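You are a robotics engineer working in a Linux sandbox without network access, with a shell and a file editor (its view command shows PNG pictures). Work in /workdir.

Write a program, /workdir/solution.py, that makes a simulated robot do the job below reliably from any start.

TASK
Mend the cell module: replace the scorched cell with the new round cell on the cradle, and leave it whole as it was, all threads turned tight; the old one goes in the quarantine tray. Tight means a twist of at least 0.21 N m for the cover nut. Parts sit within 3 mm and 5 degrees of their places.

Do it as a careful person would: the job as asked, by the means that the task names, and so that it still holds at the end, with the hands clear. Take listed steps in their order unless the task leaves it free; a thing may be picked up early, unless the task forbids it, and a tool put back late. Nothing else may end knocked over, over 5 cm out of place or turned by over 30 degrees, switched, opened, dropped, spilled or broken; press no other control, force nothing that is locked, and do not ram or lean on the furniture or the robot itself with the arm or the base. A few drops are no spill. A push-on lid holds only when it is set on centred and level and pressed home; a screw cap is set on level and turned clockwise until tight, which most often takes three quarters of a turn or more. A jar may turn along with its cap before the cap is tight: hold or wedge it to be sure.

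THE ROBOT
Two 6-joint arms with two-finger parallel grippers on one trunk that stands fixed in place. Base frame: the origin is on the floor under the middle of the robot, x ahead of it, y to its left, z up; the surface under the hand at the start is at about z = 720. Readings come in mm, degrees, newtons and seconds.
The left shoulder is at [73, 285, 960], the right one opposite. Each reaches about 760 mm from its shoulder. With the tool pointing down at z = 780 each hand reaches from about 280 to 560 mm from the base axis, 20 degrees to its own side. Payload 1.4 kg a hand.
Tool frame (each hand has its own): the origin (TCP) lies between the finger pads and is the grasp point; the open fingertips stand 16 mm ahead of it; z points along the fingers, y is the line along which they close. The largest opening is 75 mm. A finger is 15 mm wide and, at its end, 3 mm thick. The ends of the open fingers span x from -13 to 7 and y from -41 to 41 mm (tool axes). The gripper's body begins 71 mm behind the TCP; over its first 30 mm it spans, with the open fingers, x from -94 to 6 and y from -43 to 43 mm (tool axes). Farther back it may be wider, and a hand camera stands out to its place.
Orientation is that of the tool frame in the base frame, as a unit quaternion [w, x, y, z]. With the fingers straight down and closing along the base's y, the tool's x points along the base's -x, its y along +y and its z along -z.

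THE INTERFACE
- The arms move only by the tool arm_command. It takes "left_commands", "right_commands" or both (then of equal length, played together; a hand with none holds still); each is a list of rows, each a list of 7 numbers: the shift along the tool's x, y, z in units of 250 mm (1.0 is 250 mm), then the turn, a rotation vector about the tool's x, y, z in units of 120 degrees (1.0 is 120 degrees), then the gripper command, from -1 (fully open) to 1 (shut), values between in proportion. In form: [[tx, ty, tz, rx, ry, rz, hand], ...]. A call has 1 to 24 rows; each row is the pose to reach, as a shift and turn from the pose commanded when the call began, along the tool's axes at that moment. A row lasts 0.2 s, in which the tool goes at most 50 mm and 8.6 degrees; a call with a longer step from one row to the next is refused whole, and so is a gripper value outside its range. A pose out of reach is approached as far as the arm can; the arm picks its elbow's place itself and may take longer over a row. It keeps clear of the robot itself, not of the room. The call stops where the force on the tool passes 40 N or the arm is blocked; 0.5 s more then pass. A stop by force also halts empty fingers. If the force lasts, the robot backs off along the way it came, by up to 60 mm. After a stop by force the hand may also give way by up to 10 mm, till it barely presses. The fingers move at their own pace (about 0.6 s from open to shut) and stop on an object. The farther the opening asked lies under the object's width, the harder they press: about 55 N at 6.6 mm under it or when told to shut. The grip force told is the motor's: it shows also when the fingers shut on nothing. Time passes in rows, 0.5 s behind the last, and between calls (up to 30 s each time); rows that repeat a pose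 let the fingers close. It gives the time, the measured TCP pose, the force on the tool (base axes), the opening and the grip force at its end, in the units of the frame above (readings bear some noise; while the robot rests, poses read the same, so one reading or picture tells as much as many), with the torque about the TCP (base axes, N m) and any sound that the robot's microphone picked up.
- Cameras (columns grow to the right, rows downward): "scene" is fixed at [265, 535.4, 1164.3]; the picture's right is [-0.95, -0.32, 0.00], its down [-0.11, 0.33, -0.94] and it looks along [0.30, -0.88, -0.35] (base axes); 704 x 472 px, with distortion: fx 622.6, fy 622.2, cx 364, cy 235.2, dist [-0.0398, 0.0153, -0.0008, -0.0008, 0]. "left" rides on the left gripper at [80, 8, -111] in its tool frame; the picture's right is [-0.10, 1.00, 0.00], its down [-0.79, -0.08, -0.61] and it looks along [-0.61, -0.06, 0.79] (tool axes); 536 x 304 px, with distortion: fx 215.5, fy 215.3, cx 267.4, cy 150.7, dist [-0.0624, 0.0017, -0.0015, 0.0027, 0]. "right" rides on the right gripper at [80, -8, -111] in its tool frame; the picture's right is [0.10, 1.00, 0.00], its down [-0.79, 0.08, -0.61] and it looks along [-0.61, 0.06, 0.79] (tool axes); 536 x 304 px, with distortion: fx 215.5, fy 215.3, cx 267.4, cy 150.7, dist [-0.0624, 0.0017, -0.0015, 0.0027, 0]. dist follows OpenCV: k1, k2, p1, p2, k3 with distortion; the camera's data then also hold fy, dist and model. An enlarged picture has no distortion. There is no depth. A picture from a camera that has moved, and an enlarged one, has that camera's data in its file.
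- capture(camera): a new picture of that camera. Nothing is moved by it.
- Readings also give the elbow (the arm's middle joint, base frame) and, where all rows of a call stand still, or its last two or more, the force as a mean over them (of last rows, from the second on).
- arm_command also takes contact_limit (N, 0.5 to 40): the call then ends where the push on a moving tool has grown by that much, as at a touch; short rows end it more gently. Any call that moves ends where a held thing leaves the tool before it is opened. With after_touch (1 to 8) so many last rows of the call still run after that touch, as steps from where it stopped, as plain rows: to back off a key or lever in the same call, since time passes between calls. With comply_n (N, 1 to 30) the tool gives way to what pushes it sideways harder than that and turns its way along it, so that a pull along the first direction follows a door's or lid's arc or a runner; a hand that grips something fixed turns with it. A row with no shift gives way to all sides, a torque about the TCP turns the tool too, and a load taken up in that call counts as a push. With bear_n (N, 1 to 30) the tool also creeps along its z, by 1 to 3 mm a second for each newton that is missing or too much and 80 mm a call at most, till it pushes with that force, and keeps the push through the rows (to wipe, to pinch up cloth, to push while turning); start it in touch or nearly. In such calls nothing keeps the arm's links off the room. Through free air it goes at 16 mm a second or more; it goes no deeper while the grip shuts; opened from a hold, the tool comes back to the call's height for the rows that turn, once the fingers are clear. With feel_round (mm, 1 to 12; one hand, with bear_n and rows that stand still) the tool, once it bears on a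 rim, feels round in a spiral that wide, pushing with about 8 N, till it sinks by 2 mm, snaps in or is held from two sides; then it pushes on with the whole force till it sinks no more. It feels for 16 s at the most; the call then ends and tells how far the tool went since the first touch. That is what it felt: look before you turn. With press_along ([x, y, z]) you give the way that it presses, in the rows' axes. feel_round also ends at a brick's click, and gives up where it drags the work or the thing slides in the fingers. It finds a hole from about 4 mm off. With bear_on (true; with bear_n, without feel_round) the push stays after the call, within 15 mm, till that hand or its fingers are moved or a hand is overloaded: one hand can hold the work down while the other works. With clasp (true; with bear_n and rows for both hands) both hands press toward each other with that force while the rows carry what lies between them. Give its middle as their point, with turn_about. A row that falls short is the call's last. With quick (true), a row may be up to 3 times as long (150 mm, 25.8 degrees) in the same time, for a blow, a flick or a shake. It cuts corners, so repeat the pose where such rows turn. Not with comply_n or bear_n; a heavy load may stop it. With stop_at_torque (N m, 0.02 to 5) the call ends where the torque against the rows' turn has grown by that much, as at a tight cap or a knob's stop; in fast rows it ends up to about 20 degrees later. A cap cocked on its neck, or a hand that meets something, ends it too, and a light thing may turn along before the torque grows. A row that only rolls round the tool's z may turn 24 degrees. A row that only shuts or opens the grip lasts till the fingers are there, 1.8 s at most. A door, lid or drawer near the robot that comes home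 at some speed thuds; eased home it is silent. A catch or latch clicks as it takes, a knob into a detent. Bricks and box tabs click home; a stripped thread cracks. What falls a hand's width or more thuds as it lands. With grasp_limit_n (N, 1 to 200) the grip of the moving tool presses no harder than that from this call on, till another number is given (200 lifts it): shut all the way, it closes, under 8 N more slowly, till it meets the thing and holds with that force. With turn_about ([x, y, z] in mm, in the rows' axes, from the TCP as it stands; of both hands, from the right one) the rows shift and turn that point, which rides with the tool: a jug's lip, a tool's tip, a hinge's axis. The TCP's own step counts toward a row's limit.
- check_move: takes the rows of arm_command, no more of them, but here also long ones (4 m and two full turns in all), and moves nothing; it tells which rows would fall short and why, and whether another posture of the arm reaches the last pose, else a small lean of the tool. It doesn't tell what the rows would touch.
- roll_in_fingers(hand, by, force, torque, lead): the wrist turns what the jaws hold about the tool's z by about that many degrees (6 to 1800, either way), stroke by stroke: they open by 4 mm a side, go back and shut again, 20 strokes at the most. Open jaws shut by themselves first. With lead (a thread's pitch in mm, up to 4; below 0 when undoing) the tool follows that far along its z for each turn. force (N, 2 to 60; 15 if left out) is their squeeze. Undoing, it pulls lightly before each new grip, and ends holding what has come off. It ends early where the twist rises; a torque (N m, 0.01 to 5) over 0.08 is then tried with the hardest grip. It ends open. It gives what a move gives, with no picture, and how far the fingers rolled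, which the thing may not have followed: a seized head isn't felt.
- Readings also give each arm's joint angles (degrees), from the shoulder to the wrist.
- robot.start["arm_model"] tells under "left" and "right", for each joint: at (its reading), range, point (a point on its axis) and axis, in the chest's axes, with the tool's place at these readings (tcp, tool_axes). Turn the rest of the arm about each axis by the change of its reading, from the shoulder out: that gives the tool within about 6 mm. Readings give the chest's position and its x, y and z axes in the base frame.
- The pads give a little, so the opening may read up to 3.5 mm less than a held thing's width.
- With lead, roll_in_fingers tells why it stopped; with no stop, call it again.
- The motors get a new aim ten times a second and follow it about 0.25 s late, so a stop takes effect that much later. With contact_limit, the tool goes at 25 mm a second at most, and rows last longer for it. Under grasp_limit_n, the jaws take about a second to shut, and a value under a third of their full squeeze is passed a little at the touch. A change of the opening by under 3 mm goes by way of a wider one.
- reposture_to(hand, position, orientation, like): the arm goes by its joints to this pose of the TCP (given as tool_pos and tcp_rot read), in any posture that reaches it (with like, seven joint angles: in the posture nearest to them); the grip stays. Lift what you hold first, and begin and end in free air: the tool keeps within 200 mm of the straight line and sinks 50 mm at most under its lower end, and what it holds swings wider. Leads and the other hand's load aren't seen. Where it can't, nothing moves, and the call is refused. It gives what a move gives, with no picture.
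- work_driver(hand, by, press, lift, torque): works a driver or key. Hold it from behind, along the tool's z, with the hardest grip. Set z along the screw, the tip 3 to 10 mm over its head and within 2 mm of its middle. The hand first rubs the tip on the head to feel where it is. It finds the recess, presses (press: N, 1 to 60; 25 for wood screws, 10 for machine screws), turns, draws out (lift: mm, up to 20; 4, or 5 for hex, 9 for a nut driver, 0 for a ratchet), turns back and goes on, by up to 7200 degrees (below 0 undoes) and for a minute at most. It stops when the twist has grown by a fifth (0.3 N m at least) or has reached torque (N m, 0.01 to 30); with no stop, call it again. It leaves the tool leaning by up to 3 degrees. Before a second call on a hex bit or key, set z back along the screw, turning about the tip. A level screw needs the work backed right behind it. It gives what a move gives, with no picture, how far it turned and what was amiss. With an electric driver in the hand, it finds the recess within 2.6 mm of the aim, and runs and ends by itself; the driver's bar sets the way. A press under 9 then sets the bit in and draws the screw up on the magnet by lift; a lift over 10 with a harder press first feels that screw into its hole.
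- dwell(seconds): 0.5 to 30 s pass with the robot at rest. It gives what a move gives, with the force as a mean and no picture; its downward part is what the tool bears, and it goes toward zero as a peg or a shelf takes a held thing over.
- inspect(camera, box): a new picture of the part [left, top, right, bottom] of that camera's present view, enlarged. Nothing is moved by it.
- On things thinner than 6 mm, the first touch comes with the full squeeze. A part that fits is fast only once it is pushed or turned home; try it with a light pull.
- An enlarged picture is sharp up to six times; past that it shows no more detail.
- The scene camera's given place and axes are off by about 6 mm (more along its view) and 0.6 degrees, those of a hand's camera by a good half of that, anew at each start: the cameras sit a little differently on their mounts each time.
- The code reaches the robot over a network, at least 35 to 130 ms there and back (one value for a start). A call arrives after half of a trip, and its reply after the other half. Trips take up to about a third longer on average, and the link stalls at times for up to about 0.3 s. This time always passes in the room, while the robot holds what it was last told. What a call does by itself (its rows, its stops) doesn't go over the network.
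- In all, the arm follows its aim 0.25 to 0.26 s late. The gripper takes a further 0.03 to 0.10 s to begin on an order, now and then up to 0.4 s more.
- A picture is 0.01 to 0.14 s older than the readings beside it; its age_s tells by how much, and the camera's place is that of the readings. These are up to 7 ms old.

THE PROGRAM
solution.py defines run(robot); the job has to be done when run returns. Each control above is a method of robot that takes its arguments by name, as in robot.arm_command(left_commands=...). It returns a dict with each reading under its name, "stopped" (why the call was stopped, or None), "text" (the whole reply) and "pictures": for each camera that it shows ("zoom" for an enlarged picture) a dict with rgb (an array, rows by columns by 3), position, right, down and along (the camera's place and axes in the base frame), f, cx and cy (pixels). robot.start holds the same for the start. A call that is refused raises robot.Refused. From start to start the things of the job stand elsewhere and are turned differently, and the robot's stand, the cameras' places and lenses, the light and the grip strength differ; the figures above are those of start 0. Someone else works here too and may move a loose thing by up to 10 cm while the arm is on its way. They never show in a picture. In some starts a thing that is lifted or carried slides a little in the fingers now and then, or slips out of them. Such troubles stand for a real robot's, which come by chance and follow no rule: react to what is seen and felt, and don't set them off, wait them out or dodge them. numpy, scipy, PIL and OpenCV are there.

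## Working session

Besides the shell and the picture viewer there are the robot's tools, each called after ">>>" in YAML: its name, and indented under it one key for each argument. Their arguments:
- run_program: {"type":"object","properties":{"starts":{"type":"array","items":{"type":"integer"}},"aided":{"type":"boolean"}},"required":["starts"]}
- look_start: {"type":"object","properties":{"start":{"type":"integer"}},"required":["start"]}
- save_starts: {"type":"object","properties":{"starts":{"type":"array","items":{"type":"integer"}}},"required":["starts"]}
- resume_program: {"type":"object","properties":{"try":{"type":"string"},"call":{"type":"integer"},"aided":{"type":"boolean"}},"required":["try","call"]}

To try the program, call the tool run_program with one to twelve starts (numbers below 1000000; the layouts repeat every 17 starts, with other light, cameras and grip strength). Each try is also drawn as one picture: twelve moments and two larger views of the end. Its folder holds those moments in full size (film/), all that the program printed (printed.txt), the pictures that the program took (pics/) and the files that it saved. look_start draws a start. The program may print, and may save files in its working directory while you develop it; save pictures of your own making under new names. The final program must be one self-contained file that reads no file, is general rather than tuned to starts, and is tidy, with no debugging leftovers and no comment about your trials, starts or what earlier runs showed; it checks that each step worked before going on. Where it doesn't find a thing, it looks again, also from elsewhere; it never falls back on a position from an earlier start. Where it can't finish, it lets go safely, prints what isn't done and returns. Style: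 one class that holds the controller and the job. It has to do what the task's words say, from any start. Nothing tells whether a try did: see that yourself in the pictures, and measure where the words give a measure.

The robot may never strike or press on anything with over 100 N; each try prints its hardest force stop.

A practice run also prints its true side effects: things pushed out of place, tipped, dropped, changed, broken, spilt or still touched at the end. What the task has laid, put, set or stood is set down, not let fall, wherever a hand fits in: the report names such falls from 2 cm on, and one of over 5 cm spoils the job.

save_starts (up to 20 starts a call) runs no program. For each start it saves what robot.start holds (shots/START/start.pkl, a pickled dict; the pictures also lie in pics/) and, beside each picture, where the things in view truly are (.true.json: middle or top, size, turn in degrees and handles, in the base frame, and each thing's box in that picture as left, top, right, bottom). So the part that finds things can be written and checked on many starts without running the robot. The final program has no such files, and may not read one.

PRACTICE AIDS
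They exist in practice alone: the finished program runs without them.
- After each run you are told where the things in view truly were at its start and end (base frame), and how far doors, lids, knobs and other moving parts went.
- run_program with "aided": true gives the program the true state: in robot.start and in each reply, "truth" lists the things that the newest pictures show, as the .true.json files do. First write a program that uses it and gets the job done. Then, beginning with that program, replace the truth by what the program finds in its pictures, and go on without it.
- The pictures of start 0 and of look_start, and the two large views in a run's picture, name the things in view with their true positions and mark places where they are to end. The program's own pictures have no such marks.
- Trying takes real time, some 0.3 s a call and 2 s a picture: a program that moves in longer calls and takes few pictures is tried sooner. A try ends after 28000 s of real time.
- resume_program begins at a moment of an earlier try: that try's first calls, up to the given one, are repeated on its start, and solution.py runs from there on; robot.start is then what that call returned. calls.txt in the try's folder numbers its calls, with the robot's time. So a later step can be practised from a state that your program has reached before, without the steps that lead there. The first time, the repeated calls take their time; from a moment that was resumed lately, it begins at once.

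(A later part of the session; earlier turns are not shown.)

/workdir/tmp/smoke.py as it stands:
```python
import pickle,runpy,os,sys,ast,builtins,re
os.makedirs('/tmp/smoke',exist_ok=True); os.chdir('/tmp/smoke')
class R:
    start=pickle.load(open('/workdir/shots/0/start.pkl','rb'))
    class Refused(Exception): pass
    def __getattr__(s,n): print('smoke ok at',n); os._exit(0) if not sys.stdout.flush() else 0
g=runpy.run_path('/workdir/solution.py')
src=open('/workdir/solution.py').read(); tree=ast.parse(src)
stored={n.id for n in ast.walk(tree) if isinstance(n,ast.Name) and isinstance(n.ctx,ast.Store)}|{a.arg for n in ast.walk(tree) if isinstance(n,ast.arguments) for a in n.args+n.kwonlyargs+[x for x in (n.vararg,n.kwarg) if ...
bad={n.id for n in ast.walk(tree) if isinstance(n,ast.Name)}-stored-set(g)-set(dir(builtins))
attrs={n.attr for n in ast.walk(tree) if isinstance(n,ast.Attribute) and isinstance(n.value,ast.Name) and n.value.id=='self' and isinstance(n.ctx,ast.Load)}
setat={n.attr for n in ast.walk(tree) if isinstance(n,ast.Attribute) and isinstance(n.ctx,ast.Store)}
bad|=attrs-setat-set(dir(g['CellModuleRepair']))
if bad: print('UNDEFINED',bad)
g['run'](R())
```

```bash
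cd /workdir; cat src/75_nuts.py src/80_job.py src/99_run.py; cat tmp/dev.py; cat build.sh
```

```text
    # ------------------------------------------------------------ the nuts

    def strokes(self, name):
        """The arm, the lean and the range of headings that give the longest strokes on a nut."""
        foot, choices = carry(self.things["module"].pose, (NUTS[name], 0, LID_TOP)), []
        rise = self.things[name].pose[2, 3] - LID_TOP if name in self.fitted() else THREAD
        for arm in self.arms:
            yaws = heading(foot - arm.root) + np.arange(-110, 111, 5.0)
            for lean in (8, 13, 18, 24, 30, 36):
                tools = np.array([frame(turn(Z * yaw), foot + 2 * Z) for yaw in yaws]) @ nut_grasp(lean).pose
                good = self.ease(arm, name, tools, nut_grasp(lean).opening, 20) > 4
                run = max(np.split(yaws, np.flatnonzero(~good)), key=len)[1:]
                if len(run) > 8:
                    choices.append((np.ptp(run) - 1.2 * lean, SimpleNamespace(
                        name=name, arm=arm, grasp=nut_grasp(lean), low=run[0], high=run[-1], foot=foot, rise=rise, yaw=run.mean())))
        if not choices:
            raise Trouble(f"no arm can turn the {name}")
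        return max(choices, key=lambda choice: choice[0])[1]

    @staticmethod
    def nut_tool(work, above=0.0, yaw=None):
        """The tool's pose at a nut on its stud."""
        return frame(turn(Z * (work.yaw if yaw is None else yaw)), work.foot + Z * (work.rise + above)) @ work.grasp.pose

    def sweep(self, work, yaw, opening=None, above=0.0, step=19.0):
        """Swing the hand about the stud to a heading: with the fingers opened, or else turning the nut."""
        count, climb = int(abs(yaw - work.yaw) / step) + 1, 0.0 if opening else PITCH * (yaw - work.yaw) / 360
        shares = np.r_[0.3, np.arange(1, count), count - 0.3, count] / count
        tools = np.array([self.nut_tool(work, above + share * climb, work.yaw + share * (yaw - work.yaw)) for share in shares])
        if not self.follow(work.arm, solve(work.arm, tools), opening, quick=step > 8):
            raise Trouble(f"the hand was stopped at the {work.name}")
        work.yaw, work.rise = yaw, work.rise + climb
        if work.name in self.fitted():
            self.things[work.name].pose[2, 3] = LID_TOP + work.rise

    def find_stud(self, work):
        work.foot = carry(self.module_seen(work.arm), (NUTS[work.name], 0, LID_TOP))

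    def come_to_nut(self, work):
        """Bring the open fingers round a nut on its stud."""
        self.grip(work.arm, work.grasp.opening + 4)
        self.go(work.arm, solve(work.arm, self.nut_tool(work, 35)))
        self.find_stud(work)
        self.move(work.arm, self.nut_tool(work))

    def regrip(self, work, yaw):
        """Open, swing back to a heading and close on the nut again."""
        self.sweep(work, yaw, work.grasp.opening)
        self.settle(work.arm, self.nut_tool(work), across=1.8, depth=2.5, tilt=2.5, tries=3)
        self.close(work.arm, work.name, work.grasp)

    def leave_nut(self, work):
        self.grip(work.arm, work.grasp.opening + 4)
        self.move(work.arm, self.nut_tool(work, 35))

    def comes_off(self, work):
        """Pull lightly at the gripped nut; True if it follows."""
        arm, start = work.arm, self.tool(work.arm)
        for pull, fast, free in ((16, 5.0, 10.0), (26, 16.0, 16.0)):
            self.slide(arm, shift(z=pull) @ start)
            rise = self.tool(arm)[2, 3] - start[2, 3]
            if not fast < rise < free:
                break
        if rise < free:
            self.slide(arm, start, 5)
        return rise >= free

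    def remove_nut(self, name):
        if name in self.fitted():
            work = self.strokes(name)
            self.come_to_nut(work)
            while True:
                if work.rise > 2 * THREAD:
                    raise Trouble(f"the {name} does not come off")
                self.regrip(work, work.low)
                grasp = inv(self.tool(work.arm)) @ self.nut_tool(work) @ inv(work.grasp.pose)
                self.sweep(work, work.high)
                if work.rise > THREAD - 0.5 and self.comes_off(work):
                    break
            self.hold(work.arm, name, work.grasp, self.tool(work.arm) @ grasp)
            self.move(work.arm, self.nut_tool(work, 20))
            self.check_hold(work.arm)
            self.put_aside(work.arm)
        if self.things[name].place == "lost":
            self.search(name)

    def start_nut(self, work):
        """Fetch a nut, set it on its stud and turn it till its thread has caught."""
        arm, grasp = work.arm, work.grasp
        self.fetch(work.name, lambda: [(frame(None, work.foot + Z * THREAD), 0.0)], [grasp] + nut_grasps(), last=(arm, grasp))
        for _ in range(4):
            work.yaw, work.rise = work.high, THREAD
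            self.go(arm, solve(arm, self.nut_tool(work, 25)))
            self.check_hold(arm)
            tool = inv(arm.held.grasp)
            work.grasp = grasp._replace(pose=spin(-Z * heading(-tool[:3, 0])) @ tool)
            for above in (10, 5):
                self.find_stud(work)
                self.move(arm, self.nut_tool(work, above), 4)
            self.settle(arm, self.nut_tool(work, 5), arm.held.grasp[:3, 3], across=0.5, depth=2.0, tilt=0.8)
            for above in (0, -7):
                self.move(arm, self.nut_tool(work, above), 2)
            self.sweep(work, work.low, above=-8, step=7)
            if not self.comes_off(work):
                arm.held, work.grasp = None, grasp
                return self.note(work.name, shift(NUTS[work.name], 0, LID_TOP + work.rise), "module", nut_on_stud(NUTS[work.name]))
        raise Trouble(f"the {work.name} does not catch on its stud")

    def fit_nut(self, name):
        """Run a nut down till it is about to bear: tightened alone, it would lever the lid up."""
        work, clear = self.strokes(name), 0.5 if set(NUTS) - {name} < set(self.fitted()) else 0.15
        if name in self.fitted():
            self.come_to_nut(work)
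        else:
            self.start_nut(work)
        while work.rise > clear + 0.03:
            self.regrip(work, work.high)
            self.sweep(work, max(work.low, work.high - 360 * (work.rise - clear) / PITCH))
        self.leave_nut(work)

    def tighten(self, name, torque):
        """Turn a nut in small steps till it resists with this torque over the wrist's own friction."""
        work = self.strokes(name)
        self.come_to_nut(work)
        while work.rise > -2.5:
            self.regrip(work, work.high)
            felt = [0.0]
            while work.yaw > work.low + 2:
                step = 2.5 if len(felt) < 4 else np.clip(100 * (torque - felt[-1]), 3, 20)
                self.sweep(work, max(work.low, work.yaw - step), above=-5, step=4)
                felt.append(work.arm.moment[2] - WRIST_FRICTION)
                if min(felt[-2:]) > torque or felt[-1] > torque + 0.12:
                    return self.leave_nut(work)
            self.leave_nut(work)
            self.come_to_nut(work)
        raise Trouble(f"the {name} does not get tight")

    # ------------------------------------------------------------ the job

    def remove_lid(self):
        if self.things["lid"].place == "module":
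            arm, pose = self.fetch("lid", lambda: self.rests("lid", self.where("lid")[:3, 3]), lid_grasps())
            self.set_down(arm, self.hover(arm, pose))
        if self.things["lid"].place == "lost":
            self.search("lid")

    def find_scorched(self):
        """See which cell is scorched and which way up each one stands."""
        module = self.things["module"]
        seats = np.array([shift(x, 0, POCKET_FLOOR + 35) for x in POCKETS])
        for arm in sorted(self.arms, key=lambda arm: norm(arm.root - module.pose[:3, 3])):
            close = self.viewpoints(arm, carry(module.pose, corners(module.shape)), 2500, 110, 260)
            across = carry(inv(module.pose), (forward(arm, close) @ arm.mount)[:, :3, 3])
            for joints in close[np.argsort(-np.abs(unit(across - 45 * Z)[:, 1]))[:3]]:
                self.go(arm, joints)
                seen = self.locate(arm, "module")
                if seen is None:
                    continue
                brown, green, red = (paint_share(module.view, seen @ seats, heights, paint) for heights, paint in
                                     (((-8, 0, 8), "brown"), ((-8, 0, 8), "green"), ((21, 26, 31), "red")))
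                scorched, red_up = (brown - green).argmax(), red > 0.5
                if brown[scorched] > 0.4 and np.delete(green, scorched).min() > 0.5 and np.abs(red - 0.5).min() > 0.2:
                    cells = [cell_in_pocket(x, up) for x, up in zip(POCKETS, red_up)]
                    self.seat, self.seated = standing(seats[scorched, :3, 3], red_up[scorched]), cells.pop(scorched)
                    module.shape = join(BASE, *cells)
                    self.note("old cell", self.seat, "module", self.seated)
                    return
        raise Trouble("no cell looks scorched")

    def tray_rests(self):
        tray = self.things["tray"].pose
        return ([(tray @ standing((x, y, TRAY_FLOOR + 35), red_up), np.hypot(x, 2 * y) / 15)
                 for x in (-28, 0, 28) for y in (-13, 0, 13) for red_up in (True, False)]
                + [(tray @ lying((0, y, TRAY_FLOOR + 16), yaw), 5.0) for y in (-10, 0, 10) for yaw in (0, 180)])

    def in_tray(self, name):
        place = carry(inv(self.things["tray"].pose), self.where(name)[:3, 3])
        return self.things[name].place == "table" and abs(place[0]) < 55 and abs(place[1]) < 42

    def quarantine(self):
        if not self.in_tray("old cell"):
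            arm, pose = self.fetch("old cell", self.tray_rests, cell_grasps())
            pose = inv(self.things["tray"].pose) @ self.hover(arm, pose)
            tray = self.locate(arm, "tray")
            if tray is None:
                raise Trouble("the tray has been moved")
            self.set_down(arm, self.things["tray"].pose @ pose)
        if not self.in_tray("old cell"):
            raise Trouble("the old cell is not in the tray")

    def mate(self, arm, pose, mouth, point):
        """Lower the held part to a pose on the module; it enters so far above that pose, with this point of it first."""
        lead = carry(arm.held.grasp, point)
        for offset in [(0, 0)] * 2 + [size * turn(Z * angle)[:2, 0] for size in (1.5, 3) for angle in (0, 180, 90, 270)]:
            entry = shift(*offset, mouth + 3) @ pose @ inv(arm.held.grasp)
            self.move(arm, entry, 5)
            self.settle(arm, entry, lead, across=0.6, depth=1.5, tilt=0.8)
            if self.lower(arm, shift(*offset, mouth - 6) @ pose, 4) < 3.5:
                break
        else:
            raise Trouble(f"the {arm.held.name} does not go in")
        if self.lower(arm, pose) > 5:
            raise Trouble(f"the {arm.held.name} does not go home")

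    def fit_cell(self):
        if self.things["new cell"].place != "module":
            arm, pose = self.fetch("new cell", lambda: [(self.things["module"].pose @ self.seat, 0.0)], cell_grasps(), steepest=20)
            pose = inv(self.things["module"].pose) @ self.hover(arm, pose)
            self.mate(arm, self.module_seen(arm) @ pose, POCKET_RIM - POCKET_FLOOR, -35 * self.seat[:3, 2])
            self.release(arm)
            self.note("new cell", self.seat, "module", self.seated)
            self.locate(arm, "module")

    def fit_lid(self):
        if self.things["lid"].place != "module":
            arm, pose = self.fetch("lid", lambda: [(self.things["module"].pose, 0.0)], lid_grasps())
            self.hover(arm, pose, 65 * pose[:3, 1] * np.sign(pose[:3, 1] @ (arm.root - pose[:3, 3])))
            module = self.module_seen(arm)
            self.move(arm, shift(z=48) @ module @ inv(arm.held.grasp))
            self.mate(arm, module, STUD_TOP - LID_BOTTOM, Z * LID_BOTTOM)
            self.release(arm)
            self.note("lid", np.eye(4), "module")
            self.locate(arm, "module")

    def face(self, name):
        """Bring a hand's camera to where it sees the whole of a thing; returns its arm."""
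        thing = self.things[name]
        for arm in sorted(self.arms, key=lambda arm: norm(arm.root - thing.pose[:3, 3])):
            close = self.viewpoints(arm, carry(thing.pose, corners(self.look_of(name))), 2500, 110, 260)
            if len(close):
                self.go(arm, close[np.abs(close - arm.joints).sum(1).argmin()])
                return arm
        raise Trouble(f"no camera can be brought to the {name}")

    def look_over_module(self):
        """See where the module stands, and which of the nuts that should be on it are there."""
        arm = self.face("module")
        module = self.locate(arm, "module")
        module = self.module_seen(self.face("module")) if module is None else module
        for name in set(NUTS) & set(self.fitted()):
            expected = module @ self.things[name].pose
            view = self.snap(arm, carry(expected, corners(NUT)), 20)
            if self.measure(view, name, [expected @ shift(z=rise) for rise in (0, -3, 3)]) is None:
                self.note(name, level(*expected[:2, 3]), "lost")

    def check_job(self):
        self.look_over_module()
        missing = {"new cell", "lid", *NUTS} - set(self.fitted())
        if missing:
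            raise Trouble(f"the module lacks its {' and '.join(missing)}")
        for name in ("tray", "old cell"):
            self.locate(self.face(name), name)
        self.quarantine()

    def free_hand(self, arm):
        """Set down what the hand holds, or let go of what is fixed or gone, and draw back."""
        held, start = arm.held, self.tool(arm)
        if held and arm.gap > held.width - 6:
            lift = self.lift_at(held.name, start @ held.grasp)
            self.slide(arm, shift(z=lift) @ start)
            if self.tool(arm)[2, 3] - start[2, 3] > lift - 11:
                return self.put_aside(arm)
            self.slide(arm, start)
        if held:
            arm.held, self.things[held.name].place = None, "lost"
            self.things[held.name].pose = resting(held.name, start @ held.grasp, TABLE + 16)
        self.grip(arm, max(arm.opening, arm.gap + 18))
        if self.room(arm, arm.joints, alone=True) < 20:
            self.slide(arm, start @ shift(z=-38))

    def recover(self):
        for arm in self.arms:
            self.anchor(arm)
            self.free_hand(arm)
        if "new cell" in self.things:
            self.look_over_module()

    def persist(self, what, step, tries=5):
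        """Do a step, putting things in order and trying again after a mishap; True if it got done."""
        for attempt in range(tries):
            try:
                if attempt:
                    self.recover()
                step()
                return True
            except (Trouble, self.robot.Refused) as trouble:
                print(f"Trouble with {what}: {trouble}")
        return False

    def withdraw(self):
        for arm in self.arms:
            self.free_hand(arm)
        for arm in sorted(self.arms, key=lambda arm: arm.read_pose[2, 3]):
            self.park(arm)

    def steps(self):
        return [("looking over the table", self.survey),
                *((f"taking the {name} off", lambda name=name: self.remove_nut(name)) for name in NUTS),
                ("taking the lid off", self.remove_lid),
                ("finding the scorched cell", self.find_scorched),
                ("putting the scorched cell in the tray", self.quarantine),
                ("fitting the new cell", self.fit_cell),
                ("putting the lid back", self.fit_lid),
                *((f"putting the {name} back", lambda name=name: self.fit_nut(name)) for name in NUTS),
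                *((f"tightening the {name}", lambda name=name, share=share: self.tighten(name, share * TIGHT))
                  for name, share in (("right nut", 0.8), ("left nut", 1.6), ("right nut", 1.6))),
                ("checking the job", self.check_job)]

    def work(self):
        steps = self.steps()
        while steps and self.persist(*steps[0]):
            steps.pop(0)
        self.persist("drawing the hands back", self.withdraw, 2)
        print("Not done: " + ", ".join(what for what, _ in steps) if steps else "The module is mended.")


def run(robot):
    CellModuleRepair(robot).work()


import pickle, time
np.set_printoptions(precision=2,suppress=True,linewidth=170)
def draw(view,fits,name=None,k=1):
    im=cv2.resize(np.clip(view.rgb*170/np.percentile(view.rgb,95),0,255).astype('u1')[:,:,::-1],None,fx=k,fy=k,interpolation=cv2.INTER_CUBIC)
    for fit in (fits if isinstance(fits,list) else [fits]):
      if fit is not None and fit.count:
        for u,h in zip(project(view,carry(inv(view.pose)@fit.pose,fit.points)),fit.hits):
            cv2.circle(im,tuple(int(round(a)) for a in (u+.5)*k-.5),1 if k>1 else 0,(0,255,0) if h else (0,0,255),-1)
    if name: cv2.imwrite(name,im)
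    return im
def tr(T,*names):
    for t in T or []:
        if any(n in t['name'] for n in names): print('   T',t['name'],t.get('centre'),t.get('yaw'),t.get('tilt'))
def truth_things(T):
    out={}
    for t in T or []:
        if 'centre' in t: out.setdefault(t['name'],[]).append(t)
    return out
def save_state(j,name='state.pkl'):
    d={k:v for k,v in vars(j).items() if k not in('robot','fit_result','last')}
    def cv(o):
        if isinstance(o,SimpleNamespace): return ('NS',{k:cv(v) for k,v in vars(o).items() if k not in('rgb','fits')})
        if isinstance(o,(Box,Drum,Shape)): return ('NT',type(o).__name__,[cv(v) for v in o])
        if isinstance(o,list): return ('L',[cv(v) for v in o])
        if isinstance(o,tuple): return ('T',[cv(v) for v in o])
        if isinstance(o,dict): return ('D',{k:cv(v) for k,v in o.items()})
        return ('V',o)
    pickle.dump(cv(d),open(name,'wb'))
def load_state(robot,name):
    def cv(o):
        t=o[0]
        if t=='NS': return SimpleNamespace(**{k:cv(v) for k,v in o[1].items()})
        if t=='NT': return globals()[o[1]](*[cv(v) for v in o[2]])
        if t=='L': return [cv(v) for v in o[1]]
        if t=='T': return tuple(cv(v) for v in o[1])
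        if t=='D': return {k:cv(v) for k,v in o[1].items()}
        return o[1]
    j=CellModuleRepair.__new__(CellModuleRepair); vars(j).update(cv(pickle.load(open(name,'rb')))); j.robot=robot
    return j
def say(j,arm,tag,M=None):
    T=j.tool(arm); P=T if M is None else inv(M)@T
    print(tag,'p',P[:3,3].round(1),'yaw %.1f'%heading(-P[:3,0]),'z',P[:2,2].round(3),'F',arm.force.round(1),'M',arm.moment,'gap',arm.gap,arm.squeeze)
def brief(r): print('   >',' | '.join(l for l in r['text'].split('\n') if not l.startswith(('left_','right_','chest','time_s','truth')))[:600])
def quick_cal(j,arm,M,n=7):
    j.find_mount(arm)
    pts=carry(M,[(x,y,z) for x in np.linspace(-110,110,9) for y in (-27,27) for z in (104,)])
    C=j.viewpoints(arm,pts,1500)
    w=np.array([3,1.5,1,1,1.5,.6]); ch=[C[0]]
    while len(ch)<n: ch.append(C[np.argmax(np.min([np.linalg.norm((C-c)*w,axis=1) for c in ch],0))])
    while ch:
        k=int(np.argmin([np.linalg.norm((c-arm.joints)*w) for c in ch])); q=ch.pop(k)
        j.travel(arm,q); v=j.snap(arm,carry(M,corners(WHOLE)),20 if len(arm.sightings)<3 else 6)
        G=[g if g[:3,0]@M[:3,0]>0 else g@spin(Z*180) for g in lid_guesses(v,824,M[:2,3],190)]
        fits=[fit_edges(v,WHOLE,g,(5,5,8,4,4,3),4,pivot=(0,0,104)) for g in G]
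        if not fits: print('none'); continue
        f=max(fits,key=lambda f:f.count)
        if f.support>.7:
            arm.sightings.append((v,inv(v.pose)@f.pose,np.array([.4,.4,.4,.12,.1,.1])))
            M=j.calibrate(M); j.things['module'].pose=M
    print('cal',arm.terms,j.fit_result.cost)
    return M
VIEWS=[]
def keep(v,tag,**k):
    d=dict(vars(v)); d['rgb']=np.round(v.rgb).astype('u1'); VIEWS.append((tag,d,k)); pickle.dump(VIEWS,open('views.pkl','wb')); return v

import traceback, functools, os
LOGF=open('log.txt','w',buffering=1)
ST=SimpleNamespace(calls=0,truth={},depth=0,pics=0,j=None)
_print=print
def L(*a): _print('%d %.0fs'%(ST.calls,ST.j.now if hasattr(ST.j,'now') else 0),' '*ST.depth,*a,file=LOGF)
def fmt(v):
    if isinstance(v,np.ndarray) and v.shape==(4,4): return '<%.1f %.1f %.1f h%.1f z(%.2f %.2f)>'%(*v[:3,3],heading(v[:3,0]),*v[:2,2])
    if isinstance(v,Grasp): return 'G(%.0f w%.0f)'%(np.degrees(np.arctan2(v.pose[0,2],v.pose[2,2])),v.width)
    if isinstance(v,SimpleNamespace):
        if hasattr(v,'side'): return v.name[0].upper()
        if hasattr(v,'legs'): return 'plan %s %s %s final %s legs %d'%(fmt(v.arm),fmt(v.grasp),fmt(v.end),v.final,len(v.legs))
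        if hasattr(v,'low'): return 'w(%s %.0f %.0f..%.0f r%.2f)'%(fmt(v.arm),between(v.grasp.pose[:3,2],-Z),v.low,v.high,v.rise)
        if hasattr(v,'support'): return 'fit(%.2f %d %s)'%(v.support,v.count,fmt(v.pose))
        return 'ns'
    if isinstance(v,(float,np.floating)): return '%.1f'%v
    if isinstance(v,tuple): return '('+' '.join(map(fmt,v))+')'
    if isinstance(v,list) : return '[%d]'%len(v)
    if callable(v): return ''
    return str(v)[:40]
def wrap_method(name,after=None,enter=False):
    f=getattr(CellModuleRepair,name)
    @functools.wraps(f)
    def g(self,*a,**k):
        ST.j=self
        if enter: L(name+'>',*map(fmt,a)); ST.depth+=1
        c=ST.calls
        try: r=f(self,*a,**k)
        finally: ST.depth-=enter
        x=after(self,r,*a,**k) if after else ''
        if x is not None and (not enter or r is not None or x): L(name,*([] if enter else [fmt(v) for v in a if not(isinstance(v,np.ndarray))]),'=',fmt(r),x,'(%d)'%(ST.calls-c))
        return r
    setattr(CellModuleRepair,name,g)
_call=CellModuleRepair.call
def call(self,control,**k):
    ST.calls+=1; ST.j=self
    try: r=_call(self,control,**k)
    except self.robot.Refused as e: ST.calls-=1; L('REFUSED',control,e); raise
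    self.now=r.get('time_s',getattr(self,'now',0))
    if r.get('truth'): ST.truth=truth_things(r['truth'])
    for n in ('module base','quarantine tray','cradle','leaflet'):
        for t in ST.truth.get(n,[]):
            v=np.r_[t['centre'],t['yaw'],t['tilt']]; old=ST.__dict__.setdefault('was',{}).setdefault(n,v)
            if np.abs(v-old).max()>2.5: L('MOVED',n,old,'->',v); ST.was[n]=v
    if r.get('stopped'): L('STOPPED',r['stopped'])
    extra=[l for l in r['text'].split('\n') if any(w in l for w in ('sound','heard','thud','click','crack'))]
    if extra: L('SOUND',extra)
    return r
CellModuleRepair.call=call
_fit=fit_edges
def fit_edges(view,*a,**k):
    f=_fit(view,*a,**k); view.__dict__.setdefault('fits',[]).append(f); ST.view=view; return f
def shot(j,tag):
    v=ST.view; f=max(v.fits,key=lambda f:f.count*f.support); v.fits=[]
    draw(v,f,'v%03d_%s.jpg'%(ST.calls,tag.replace(' ','_'))); del v.fits
    keep(v,'%d %s'%(ST.calls,tag),pose=f.pose); return '[%.2f %d]'%(f.support,f.count)
def keep(v,tag,**k):
    d=dict(vars(v)); d['rgb']=np.round(v.rgb).astype('u1')
    with open('views.pkl','ab') as f: pickle.dump([(tag,d,k)],f)
    return v
TN={'module':'module base','lid':'module cover','tray':'quarantine tray','new cell':'round cell','old cell':'scorched cell','left nut':'cover nut','right nut':'cover nut'}
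def true_of(name,p):
    T=ST.truth.get(TN[name])
    if not T: return ''
    t=min(T,key=lambda t:norm(np.array(t['centre'])-p)); return 'T%s y%s t%s'%(t['centre'],t['yaw'],t['tilt'])
wrap_method('examine',lambda j,r,arm,name,*a:shot(j,name)+' '+true_of(name,carry(j.things[name].pose,kind_of(name).middle)))
def _held(j,r,arm):
    G=arm.held.grasp; p=carry(j.tool(arm)@G,kind_of(arm.held.name).middle)
    return shot(j,'held')+' mid%s ax%s gap %.1f model%s %s'%(carry(G,kind_of(arm.held.name).middle).round(1),G[:3,2].round(2),arm.gap,p.round(1),true_of(arm.held.name,p))
wrap_method('check_hold',_held)
wrap_method('settle',lambda j,r,arm,pose,point=(0,0,0),**k:'err%s %s'%((carry(j.tool(arm),point)-carry(pose,point)).round(1),angles(j.tool(arm)[:3,:3]@pose[:3,:3].T).round(1)))
wrap_method('lower',lambda j,r,arm,pose,*a:'err%s F%s'%(((j.tool(arm)@arm.held.grasp)[:3,3]-pose[:3,3]).round(1),arm.force))
wrap_method('close',lambda j,r,arm,*a:'gap %.1f %.0f'%(arm.gap,arm.squeeze))
for n in ('plan','strokes','comes_off','find_mount'): wrap_method(n)
def _sw(j,r,work,*a,**k):
    P=j.tool(work.arm)@inv(work.grasp.pose); t=ST.truth.get('module base',[{}])[0]
    n=min(ST.truth.get('cover nut',[{'centre':[0,0,0],'yaw':0}]),key=lambda t:norm(np.array(t['centre'])-work.foot))
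    return 'err%s J3 %.0f F%s Mz %.2f M%s y%s N%s y%s'%((P[:3,3]-work.foot-Z*work.rise).round(1),work.arm.joints[2],work.arm.force.round(0),work.arm.moment[2],t.get('centre'),t.get('yaw'),n['centre'],n['yaw'])
wrap_method('sweep',_sw); wrap_method('measure',lambda j,r,v,name,*a:'' if traceback.extract_stack()[-3].name=='look_over_module' else None)
wrap_method('slide',lambda j,r,arm,pose,*a,**k:'err%s F%s'%((j.tool(arm)[:3,3]-pose[:3,3]).round(1),arm.force.round(0)) if traceback.extract_stack()[-3].name=='comes_off' else None)
for n in ('take','hover','set_down','release','search','mate','put_aside','map_table','recover','start_nut','tighten','look_over_module'): wrap_method(n,enter=True)
TRIES=3
def print(*a): _print(*a); ST.j and L('PRINT',*a)
def stages(robot,state=None,last=99):
    if state:
        j=load_state(robot,state); ST.calls=j.calls; first=j.stage
    else: j=CellModuleRepair(robot); first=0
    ST.j=j
    for k,(what,step) in enumerate(j.steps()):
        if first<=k<=last:
            j.stage=k; j.calls=ST.calls; save_state(j,'s%d.pkl'%k); L('=====',k,what)
            try: ok=j.persist(what,step,TRIES)
            except Exception as e: L(traceback.format_exc()); ok=False; print(repr(e))
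            if not ok: print('FAILED stage',k,'from call',j.calls,'at',ST.calls); return None
    if k<=last: j.withdraw()
    j.stage=min(k,last)+1; j.calls=ST.calls; save_state(j,'s%d.pkl'%j.stage); print('done to',j.stage,'call',ST.calls,'t',j.now); return j
_send=CellModuleRepair.send
def send(self,arm,aims,opening=None,**k):
    d=dict(arm=arm.name,before=arm.joints.copy(),aim0=arm.aim.copy(),aims=np.array(aims),held=arm.held and arm.held.name,gap=arm.gap,k=k,by=[f.name for f in traceback.extract_stack()[-6:-1] if f.name!='g'],lag=arm.lag.copy())
    r=_send(self,arm,aims,opening,**k); d.update(after=arm.joints.copy(),call=ST.calls,F=arm.force,M=arm.moment,gap1=arm.gap,t=self.now)
    with open('sends.pkl','ab') as f: pickle.dump(d,f)
    return r
CellModuleRepair.send=send
#!/bin/bash
# ./build.sh [experiment file]: with an argument adds dev helpers
cd /workdir
if [ -n "$1" ]; then cat $(ls src/*.py | grep -v 99_) tmp/dev.py $1 > solution.py; else cat src/*.py > solution.py; fi
python3 -m py_compile solution.py
python3 tmp/smoke.py
```

```bash
cd /workdir; sed -n 92,139p src/62_plan.py; cat tmp/t.py; cat tmp/smoke.py; ls runs | tail -12
```

```text
    def viewpoints(self, arm, points, count=600, near=70.0, far=220.0):
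        """Joint readings, drawn at random, at which the hand's camera sees most of these points from a safe place."""
        middle, draw = points.mean(0), self.random.uniform
        facing = heading(middle - arm.root)
        poses = np.array([pointing_down(middle, facing, draw(-10, 50)) @ spin(X * draw(-20, 20)) @ spin(Z * draw(-100, 100))
                          @ shift(draw(-110, 10), draw(-70, 70), -draw(near, far)) for _ in range(count)])
        joints = solve(arm, poses)
        good = (leeway(joints) > 6) & (self.room(arm, joints, alone=True) > 45)
        lens = SimpleNamespace(**{**vars(arm.lens), "hulls": self.hulls(arm)})
        cameras = poses[good] @ arm.mount
        seen = in_sight(lens, carry(inv(cameras), points), 12).mean(-1)
        steep = unit(cameras[:, :3, 3] - middle)[:, 2]
        return joints[good][(seen > 0.85) & (steep > 0.55)]

    @staticmethod
    def hulls(arm):
        return [carry(inv(arm.mount), hull) for hull in hand_hulls(arm.gap)]

    def settle(self, arm, pose, point=(0, 0, 0), across=0.5, depth=1.5, tilt=0.8, tries=7):
        """Bring the tool close to a true pose, judged at a point that rides with it; the wrist takes up small errors."""
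        weights = 1 / np.array([across, across, depth, tilt, tilt, 0.6 * tilt])
        extra = np.zeros(6)

        def miss(tool):
            return weights * np.r_[carry(pose, point) - carry(tool, point), angles(pose[:3, :3] @ tool[:3, :3].T)]

        for _ in range(tries):
            tool, before = self.tool(arm), arm.joints
            error = miss(tool)
            if max(norm(error[:2]), np.abs(error[2:]).max()) < 1:
                return True
            nudged = forward(arm, before + 0.1 * np.eye(6)) @ inv(forward(arm, before)) @ tool
            slopes = np.array([error - miss(other) for other in nudged]).T / 0.1
            moving = np.ones(6, bool)
            for _ in range(6):
                step = np.linalg.lstsq(np.vstack([slopes * moving, np.diag(0.1 / LEAST_STEP)]), np.r_[error, np.zeros(6)], None)[0]
                short = np.where(moving, np.abs(step) / LEAST_STEP, np.inf)
                if short.min() >= 1:
                    break
                moving[short.argmin()] = False
            way = np.sign(step) * moving
            wanted = step * moving + (way - arm.play) * np.abs(way) * np.maximum(arm.terms[9:15], 0)
            extra = np.where(extra * way > 0, extra, 0)
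            if not self.send(arm, [before + wanted + self.lead(arm, before, way) + extra] * 2):
                return False
            extra += way * 0.15 * (np.abs(arm.joints - before) < 0.4 * np.abs(wanted))
        return False
import sys; sys.path.insert(0,'/workdir')
from solution import *
import json,glob
def load(f):
    d=json.load(open(f[:-4]+'.json')); d['rgb']=cv2.imread(f)[:,:,::-1]; return d
if __name__=='__main__':
  fs=sorted(glob.glob('/workdir/runs/011_start2/pics/*zoom*.png'))
  ims=[]
  for f in fs[7:9]:
    d=load(f); print({k:v for k,v in d.items() if k!='rgb'})
    v=make_view(d); rgb,shown,grid=plan_view(v,824,(521,-350),190)
    print(len(lid_guesses(v,824,(521,-350),190)))
    ims.append(rgb*shown[...,None])
  cv2.imwrite('/workdir/tmp/m.png',np.hstack(ims)[:,:,::-1])
def views(path,*tags):
    out=[]
    f=open(path,'rb'); all_=[]
    while f.peek(1): all_+=pickle.load(f)
    for tag,d,k in all_:
        if not tags or any(t in tag for t in tags):
            v=SimpleNamespace(**d); v.rgb=v.rgb.astype('f4'); v.tag=tag; v.k=k; out.append(v)
    return out
def sends(run):
    f=open(f'/workdir/runs/{run}/sends.pkl','rb'); out=[]
    while f.peek(1): out.append(SimpleNamespace(**pickle.load(f)))
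    return out
import pickle,runpy,os,sys,ast,builtins,re
os.makedirs('/tmp/smoke',exist_ok=True); os.chdir('/tmp/smoke')
class R:
    start=pickle.load(open('/workdir/shots/0/start.pkl','rb'))
    class Refused(Exception): pass
    def __getattr__(s,n): print('smoke ok at',n); os._exit(0) if not sys.stdout.flush() else 0
g=runpy.run_path('/workdir/solution.py')
src=open('/workdir/solution.py').read(); tree=ast.parse(src)
stored={n.id for n in ast.walk(tree) if isinstance(n,ast.Name) and isinstance(n.ctx,ast.Store)}|{a.arg for n in ast.walk(tree) if isinstance(n,ast.arguments) for a in n.args+n.kwonlyargs+[x for x in (n.vararg,n.kwarg) if x]}|{n.name for n in ast.walk(tree) if isinstance(n,(ast.FunctionDef,ast.ExceptHandler,ast.ClassDef))}
bad={n.id for n in ast.walk(tree) if isinstance(n,ast.Name)}-stored-set(g)-set(dir(builtins))
attrs={n.attr for n in ast.walk(tree) if isinstance(n,ast.Attribute) and isinstance(n.value,ast.Name) and n.value.id=='self' and isinstance(n.ctx,ast.Load)}
setat={n.attr for n in ast.walk(tree) if isinstance(n,ast.Attribute) and isinstance(n.ctx,ast.Store)}
bad|=attrs-setat-set(dir(g['CellModuleRepair']))
if bad: print('UNDEFINED',bad)
g['run'](R())
028_start0
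029_start0
030_start0
031_start0
031_start14
031_start2
031_start8
032_start0
032_start14
032_start2
032_start8
033_start2
```

```bash
cd /workdir; sed -n '/===== 1/,$p' runs/032_start8/log.txt | cut -c1-210 | head -90
```

```text
59 147s  ===== 1 taking the left nut off
59 147s  strokes left nut = w(L 8 -125..90 r0.00)  (0)
63 169s  examine L module = <514.0 62.7 719.7 h-68.2 z(0.00 0.00)> [0.95 411] T[517.0, 73.0, 776.0] y-67.0 t0 (1)
65 174s  sweep w(L 8 -125..90 r0.00) -124.6 42.0 = None err[ 0.3 -0.3 -1.2] J3 75 F[ 7. -3. -1.] Mz 0.02 M[517.0, 73.0, 776.0] y-67.0 N[481.0, 159.0, 833.0] y-67.0 (1)
65 174s  settle L = True err[ 0.3 -0.3 -1.2] [0.2 0.  0.2] (0)
66 175s  close L left nut G(172 w27) = None gap 26.6 54 (1)
67 179s  sweep w(L 8 -125..90 r0.60) 90.4 = None err[-0.4 -0.3 -1.2] J3 76 F[ 6. -2. -1.] Mz -0.08 M[517.0, 73.0, 776.0] y-67.0 N[481.0, 159.0, 834.0] y148.0 (1)
68 184s  sweep w(L 8 -125..90 r0.60) -124.6 42.0 = None err[-0.3  1.2 -0.9] J3 75 F[ 9. -3. -0.] Mz 0.06 M[517.0, 73.0, 776.0] y-67.0 N[481.0, 159.0, 834.0] y148.0 (1)
68 184s  settle L = True err[-0.2  1.1 -0.9] [ 0.2  0.1 -0.1] (0)
69 185s  close L left nut G(172 w27) = None gap 26.6 55 (1)
70 190s  sweep w(L 8 -125..90 r1.19) 90.4 = None err[-1.2 -1.9 -1.6] J3 75 F[ 6. -3. -0.] Mz -0.09 M[517.0, 73.0, 776.0] y-67.0 N[481.0, 159.0, 835.0] y3.0 (1)
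71 194s  sweep w(L 8 -125..90 r1.19) -124.6 42.0 = None err[-0.8  0.1 -1.8] J3 75 F[ 8. -2. -1.] Mz 0.03 M[517.0, 73.0, 776.0] y-67.0 N[481.0, 159.0, 835.0] y3.0 (1)
71 194s  settle L = True err[-0.8  0.  -1.8] [0.3 0.  0.1] (0)
72 196s  close L left nut G(172 w27) = None gap 26.6 56 (1)
73 200s  sweep w(L 8 -125..90 r1.79) 90.4 = None err[-0.4 -0.6 -0.7] J3 75 F[ 9. -2.  0.] Mz -0.07 M[517.0, 73.0, 776.0] y-67.0 N[481.0, 159.0, 835.0] y-142.0 (1)
74 204s  sweep w(L 8 -125..90 r1.79) -124.6 42.0 = None err[-2.   1.1 -0.7] J3 75 F[ 6. -2. -2.] Mz 0.08 M[517.0, 73.0, 776.0] y-67.0 N[481.0, 159.0, 835.0] y-142.0 (1)
75 206s  settle L = True err[-0.8  0.7 -1.1] [0.3 0.4 0.2] (1)
76 207s  close L left nut G(172 w27) = None gap 26.6 55 (1)
77 211s  sweep w(L 8 -125..90 r2.39) 90.4 = None err[-0.2 -0.5 -0.9] J3 75 F[ 9. -3. -0.] Mz -0.08 M[517.0, 73.0, 776.0] y-67.0 N[481.0, 159.0, 836.0] y73.0 (1)
78 216s  sweep w(L 8 -125..90 r2.39) -124.6 42.0 = None err[-1.7  2.  -1.9] J3 75 F[ 5. -3. -2.] Mz 0.03 M[517.0, 73.0, 776.0] y-67.0 N[481.0, 159.0, 836.0] y73.0 (1)
79 217s  settle L = True err[-0.5  1.2 -0.8] [ 0.3  0.2 -0. ] (1)
80 218s  close L left nut G(172 w27) = None gap 26.6 55 (1)
81 222s  sweep w(L 8 -125..90 r2.99) 90.4 = None err[-0.6 -1.  -0.9] J3 75 F[ 9. -3. -0.] Mz -0.10 M[517.0, 73.0, 776.0] y-67.0 N[481.0, 159.0, 836.0] y-72.0 (1)
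82 227s  sweep w(L 8 -125..90 r2.99) -124.6 42.0 = None err[-0.6  1.4 -1.5] J3 75 F[ 9. -2. -2.] Mz 0.04 M[517.0, 73.0, 776.0] y-67.0 N[481.0, 159.0, 836.0] y-71.0 (1)
82 227s  settle L = True err[-0.5  1.2 -1.5] [0.3 0.2 0.1] (0)
83 228s  close L left nut G(172 w27) = None gap 26.6 55 (1)
84 232s  sweep w(L 8 -125..90 r3.58) 90.4 = None err[-0.2 -2.  -2. ] J3 75 F[ 9. -2. -0.] Mz -0.12 M[517.0, 73.0, 776.0] y-67.0 N[481.0, 159.0, 837.0] y145.0 (1)
85 237s  sweep w(L 8 -125..90 r3.58) -124.6 42.0 = None err[-0.   1.  -1.3] J3 75 F[ 8. -3. -2.] Mz 0.09 M[517.0, 73.0, 776.0] y-67.0 N[481.0, 159.0, 837.0] y145.0 (1)
85 237s  settle L = True err[ 0.1  0.8 -1.3] [0.3 0.3 0. ] (0)
86 238s  close L left nut G(172 w27) = None gap 26.6 55 (1)
87 242s  sweep w(L 8 -125..90 r4.18) 90.4 = None err[-0.1 -1.7 -1.7] J3 75 F[ 9. -3.  0.] Mz -0.11 M[518.0, 73.0, 776.0] y-67.0 N[481.0, 160.0, 838.0] y0.0 (1)
88 247s  sweep w(L 8 -125..90 r4.18) -124.6 42.0 = None err[-1.1  1.7 -0.7] J3 75 F[ 6. -2. -1.] Mz 0.07 M[517.0, 73.0, 776.0] y-67.0 N[481.0, 159.0, 838.0] y1.0 (1)
88 247s  settle L = True err[-0.9  1.5 -0.7] [0.5 0.5 0.3] (0)
89 248s  close L left nut G(172 w27) = None gap 26.6 55 (1)
90 252s  sweep w(L 8 -125..90 r4.78) 90.4 = None err[-0.1 -1.4 -1.2] J3 75 F[ 9. -2. -0.] Mz -0.08 M[518.0, 73.0, 776.0] y-67.0 N[481.0, 160.0, 838.0] y-144.0 (1)
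91 257s  sweep w(L 8 -125..90 r4.78) -124.6 42.0 = None err[ 0.3  0.9 -1.9] J3 75 F[ 9. -4. -0.] Mz 0.08 M[517.0, 73.0, 776.0] y-67.0 N[481.0, 159.0, 838.0] y-142.0 (1)
91 257s  settle L = True err[ 0.2  0.8 -1.9] [ 0.1 -0.1  0. ] (0)
92 259s  close L left nut G(172 w27) = None gap 26.6 55 (1)
93 263s  sweep w(L 8 -125..90 r5.38) 90.4 = None err[-0.3 -0.4 -1.7] J3 75 F[ 7. -3. -1.] Mz -0.12 M[518.0, 73.0, 776.0] y-67.0 N[481.0, 159.0, 839.0] y72.0 (1)
94 268s  sweep w(L 8 -125..90 r5.38) -124.6 42.0 = None err[-2.1  1.6 -2.3] J3 75 F[ 6. -2. -1.] Mz 0.06 M[517.0, 73.0, 776.0] y-67.0 N[481.0, 159.0, 839.0] y73.0 (1)
95 269s  settle L = True err[-1.   1.1 -2.5] [0.3 0.2 0.3] (1)
96 270s  close L left nut G(172 w27) = None gap 26.6 56 (1)
97 274s  sweep w(L 8 -125..90 r5.97) 90.4 = None err[-0.7 -0.7 -2.9] J3 75 F[ 5. -2. -1.] Mz -0.06 M[518.0, 73.0, 776.0] y-67.0 N[481.0, 160.0, 839.0] y-72.0 (1)
98 275s  slide L = True err[ -0.9  -0.1 -12.7] F[ -7.   2. -11.] (1)
99 276s  slide L 5 = True err[0.2 1.2 0.4] F[-0. -2.  2.] (1)
99 276s  comes_off w(L 8 -125..90 r5.97) = False  (2)
100 281s  sweep w(L 8 -125..90 r5.97) -124.6 42.0 = None err[-0.4  1.  -2.3] J3 75 F[ 9. -3. -1.] Mz 0.05 M[516.0, 73.0, 776.0] y-66.0 N[479.0, 159.0, 839.0] y-73.0 (1)
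100 281s  settle L = True err[-0.4  0.9 -2.3] [0.3 0.1 0.3] (0)
101 282s  close L left nut G(172 w27) = None gap 26.6 55 (1)
102 286s  sweep w(L 8 -125..90 r6.57) 90.4 = None err[-1.2 -1.4 -2.1] J3 75 F[ 9. -2.  0.] Mz -0.06 M[517.0, 73.0, 776.0] y-66.0 N[479.0, 159.0, 840.0] y142.0 (1)
103 287s  slide L = True err[-1.2 -0.9 -1.7] F[-2.  0. -5.] (1)
103 287s  comes_off w(L 8 -125..90 r6.57) = True  (1)
105 288s  check_hold L = True [0.95 42] mid[-3.6  0.8  9.2] ax[-0.12  0.01 -0.99] gap 26.6 model[478.  152.6 863.9] T[480.0, 161.0, 861.0] y142.0 t1 (1)
105 288s  put_aside> L
105 288s   hover> L <450.0 250.0 720.0 h0.0 z(0.00 0.00)>
108 295s    check_hold L = True [0.95 42] mid[-4.3  0.4 11.2] ax[-0.11  0.   -0.99] gap 26.6 model[450.8 248.7 757.9] T[450.0, 256.0, 758.0] y41.0 t1 (1)
108 295s   hover = <450.0 250.0 720.0 h-10.0 z(-0.00 0.00)>  (3)
108 295s   set_down> L <450.0 250.0 720.0 h-10.0 z(-0.00 0.00)>
110 298s    settle L = True err[-0.7 -1.2  1.5] [0.  0.2 0.1] (1)
113 302s    lower L = -2.3 err[-0.7 -0.7 -2.3] F[ 2.7 -1.   5.9] (3)
113 302s    release> L
118 309s    examine L left nut = <448.3 249.7 719.3 h0.0 z(-0.00 0.00)> [0.90 63] T[448.0, 257.0, 729.0] y41.0 t0 (1)
118 309s  ===== 2 taking the right nut off
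118 309s  strokes right nut = w(R 36 -31..89 r0.00)  (0)
122 319s  examine R module = <513.2 63.1 719.3 h-67.3 z(0.01 -0.00)> [0.91 421] T[517.0, 73.0, 776.0] y-66.0 t0 (1)
124 324s  sweep w(R 36 -31..89 r0.00) -30.6 42.0 = None err[-1.8 -0.4 -2.8] J3 40 F[-12. -10.  -1.] Mz 0.07 M[517.0, 73.0, 776.0] y-66.0 N[554.0, -14.0, 833.0] y-66.0 (1)
127 327s  settle R = False err[-3.2 -2.4 -3.8] [-0.7  1.2  0.3] (3)
128 328s  close R right nut G(144 w27) = None gap 25.9 55 (1)
129 331s  sweep w(R 36 -31..89 r0.33) 89.4 = None err[-1.  -1.8 -5. ] J3 39 F[-17.  -5.   0.] Mz -0.13 M[516.0, 72.0, 776.0] y-67.0 N[554.0, -14.0, 834.0] y53.0 (1)
130 335s  sweep w(R 36 -31..89 r0.33) -30.6 42.0 = None err[-4.5 -0.6 -4.3] J3 41 F[-11. -11.  -1.] Mz 0.09 M[516.0, 72.0, 776.0] y-67.0 N[554.0, -14.0, 834.0] y52.0 (1)
131 336s  settle R = True err[ 0.3 -0.4  0. ] [ 0.5 -0.5 -0.2] (1)
132 337s  close R right nut G(144 w27) = None gap 26.6 55 (1)
133 340s  sweep w(R 36 -31..89 r0.67) 89.4 = None err[0.2 1.6 1.4] J3 37 F[-9. -2. -0.] Mz -0.13 M[516.0, 72.0, 776.0] y-67.0 N[553.0, -14.0, 834.0] y170.0 (1)
134 344s  sweep w(R 36 -31..89 r0.67) -30.6 42.0 = None err[-1.1 -1.  -2.3] J3 38 F[-11. -11.  -0.] Mz 0.07 M[516.0, 72.0, 776.0] y-67.0 N[554.0, -14.0, 834.0] y172.0 (1)
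134 344s  settle R = True err[-1.  -0.9 -2.3] [-0.1  0.3 -0.1] (0)
135 345s  close R right nut G(144 w27) = None gap 26.6 55 (1)
136 348s  sweep w(R 36 -31..89 r1.00) 89.4 = None err[-0.4 -0.1 -1.9] J3 39 F[-16.  -5.  -0.] Mz -0.10 M[516.0, 72.0, 776.0] y-67.0 N[554.0, -14.0, 834.0] y-69.0 (1)
137 352s  sweep w(R 36 -31..89 r1.00) -30.6 42.0 = None err[-0.9  1.3 -0.6] J3 38 F[-12. -10.  -2.] Mz 0.10 M[517.0, 73.0, 776.0] y-67.0 N[554.0, -14.0, 834.0] y-69.0 (1)
137 352s  settle R = True err[-0.8  1.2 -0.6] [0.2 0.1 0.1] (0)
138 353s  close R right nut G(144 w27) = None gap 25.9 55 (1)
139 356s  sweep w(R 36 -31..89 r1.33) 89.4 = None err[-0.4 -1.  -2.2] J3 39 F[-16.  -4.   1.] Mz -0.08 M[517.0, 72.0, 776.0] y-67.0 N[554.0, -14.0, 835.0] y51.0 (1)
140 359s  sweep w(R 36 -31..89 r1.33) -30.6 42.0 = None err[-0.3  1.1  0.8] J3 38 F[-10. -11.  -1.] Mz 0.09 M[517.0, 73.0, 776.0] y-66.0 N[554.0, -14.0, 835.0] y50.0 (1)
140 359s  settle R = True err[-0.3  1.   0.9] [0.3 0.2 0.2] (0)
141 361s  close R right nut G(144 w27) = None gap 26.3 55 (1)
142 364s  sweep w(R 36 -31..89 r1.67) 89.4 = None err[-0.1 -1.  -0.2] J3 38 F[-9. -2. -0.] Mz -0.11 M[516.0, 72.0, 776.0] y-66.0 N[554.0, -14.0, 835.0] y168.0 (1)
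143 367s  sweep w(R 36 -31..89 r1.67) -30.6 42.0 = None err[ 0.  -0.7 -1.7] J3 38 F[-12.  -9.  -2.] Mz 0.07 M[517.0, 73.0, 776.0] y-66.0 N[554.0, -14.0, 835.0] y169.0 (1)
143 367s  settle R = True err[ 0.2 -0.8 -1.6] [0.1 0.4 0.2] (0)
144 368s  close R right nut G(144 w27) = None gap 26.6 55 (1)
145 371s  sweep w(R 36 -31..89 r2.00) 89.4 = None err[ 0.6  0.9 -1.3] J3 38 F[-16.  -4.  -0.] Mz -0.11 M[517.0, 72.0, 776.0] y-66.0 N[554.0, -14.0, 835.0] y-73.0 (1)
146 375s  sweep w(R 36 -31..89 r2.00) -30.6 42.0 = None err[-2.1  0.8 -3.1] J3 39 F[-12. -11.  -1.] Mz 0.08 M[517.0, 73.0, 776.0] y-66.0 N[554.0, -14.0, 835.0] y-70.0 (1)
```

```bash
cd /workdir; grep -v "sweep\|settle R\|close R" runs/032_start8/log.txt | sed -n '/===== 2/,$p' | cut -c1-220 | head -60; grep -n "map_table" -A3 runs/032_start8/log.txt | head; ls runs/032_start8 | head -30
```

```text
118 309s  ===== 2 taking the right nut off
118 309s  strokes right nut = w(R 36 -31..89 r0.00)  (0)
122 319s  examine R module = <513.2 63.1 719.3 h-67.3 z(0.01 -0.00)> [0.91 421] T[517.0, 73.0, 776.0] y-66.0 t0 (1)
150 380s  PRINT Trouble with taking the right nut off: the fingers missed the right nut
150 380s  recover>
155 386s   look_over_module>
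158 394s    examine L module = <514.4 62.1 719.9 h-67.8 z(0.00 0.00)> [0.88 463] T[517.0, 73.0, 776.0] y-66.0 t0 (1)
159 394s    measure ns right nut [3] = fit(0.84 59 <549.4 -22.7 826.6 h-67.8 z(0.00 -0.00)>)  (0)
159 394s  strokes right nut = w(R 36 -31..89 r2.00)  (0)
163 404s  examine R module = <513.3 62.0 718.8 h-67.4 z(0.01 -0.00)> [0.88 396] T[517.0, 73.0, 776.0] y-66.0 t0 (1)
211 509s  slide R = True err[  0.6   1.3 -14.7] F[-15.  -6.  -4.] (1)
212 510s  slide R 5 = True err[-0.2  0.5  0.4] F[15.  5.  1.] (1)
212 510s  comes_off w(R 36 -31..89 r5.67) = False  (2)
219 523s  slide R = True err[  1.6   0.6 -12.8] F[-16.  -5.  -5.] (1)
220 524s  slide R 5 = True err[ 1.3 -0.6  2. ] F[14.  6.  2.] (1)
220 524s  comes_off w(R 36 -31..89 r6.00) = False  (2)
227 536s  slide R = True err[ 0.5  1.2 -2.4] F[-5. -3.  0.] (1)
227 536s  comes_off w(R 36 -31..89 r6.33) = True  (1)
229 538s  check_hold R = True [0.96 43] mid[-6.6  0.   5.3] ax[-0.57  0.01 -0.82] gap 27.0 model[548.2 -24.9 862.4] T[550.0, -14.0, 860.0] y34.0 t0 (1)
229 538s  put_aside> R
229 538s  PRINT Trouble with taking the right nut off: there is no free spot for the right nut
229 538s  recover>
233 543s   put_aside> R
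233 543s  PRINT Trouble with taking the right nut off: there is no free spot for the right nut
233 543s  PRINT FAILED stage 2 from call 118 at 233
14:33 47s  map_table> [8]
15-35 59s  examine L module 8.4 = <514.0 63.0 719.7 h-67.7 z(0.01 -0.00)> [0.94 463] T[517.0, 73.0, 776.0] y-67.0 t0 (1)
16-37 65s  examine L module 8.4 = <514.3 63.9 719.4 h-68.0 z(0.00 0.00)> [0.98 450] T[517.0, 73.0, 776.0] y-67.0 t0 (1)
17-39 70s  examine L module 8.4 = <514.6 62.9 720.2 h-67.8 z(0.00 0.00)> [0.93 450] T[517.0, 73.0, 776.0] y-67.0 t0 (1)
--
27:59 147s  map_table> [8]
28-59 147s  ===== 1 taking the left nut off
29-59 147s  strokes left nut = w(L 8 -125..90 r0.00)  (0)
30-63 169s  examine L module = <514.0 62.7 719.7 h-68.2 z(0.00 0.00)> [0.95 411] T[517.0, 73.0, 776.0] y-67.0 t0 (1)
calls.txt
film
film.png
log.txt
pics
printed.txt
s0.pkl
s1.pkl
s2.pkl
sends.pkl
solution.py
v009_module.jpg
v012_module.jpg
v015_module.jpg
v018_module.jpg
v021_module.jpg
v024_module.jpg
v027_module.jpg
v030_module.jpg
v033_module.jpg
v035_module.jpg
v037_module.jpg
v039_module.jpg
v042_module.jpg
v044_module.jpg
v046_module.jpg
v049_module.jpg
v051_module.jpg
v053_module.jpg
v055_module.jpg
```

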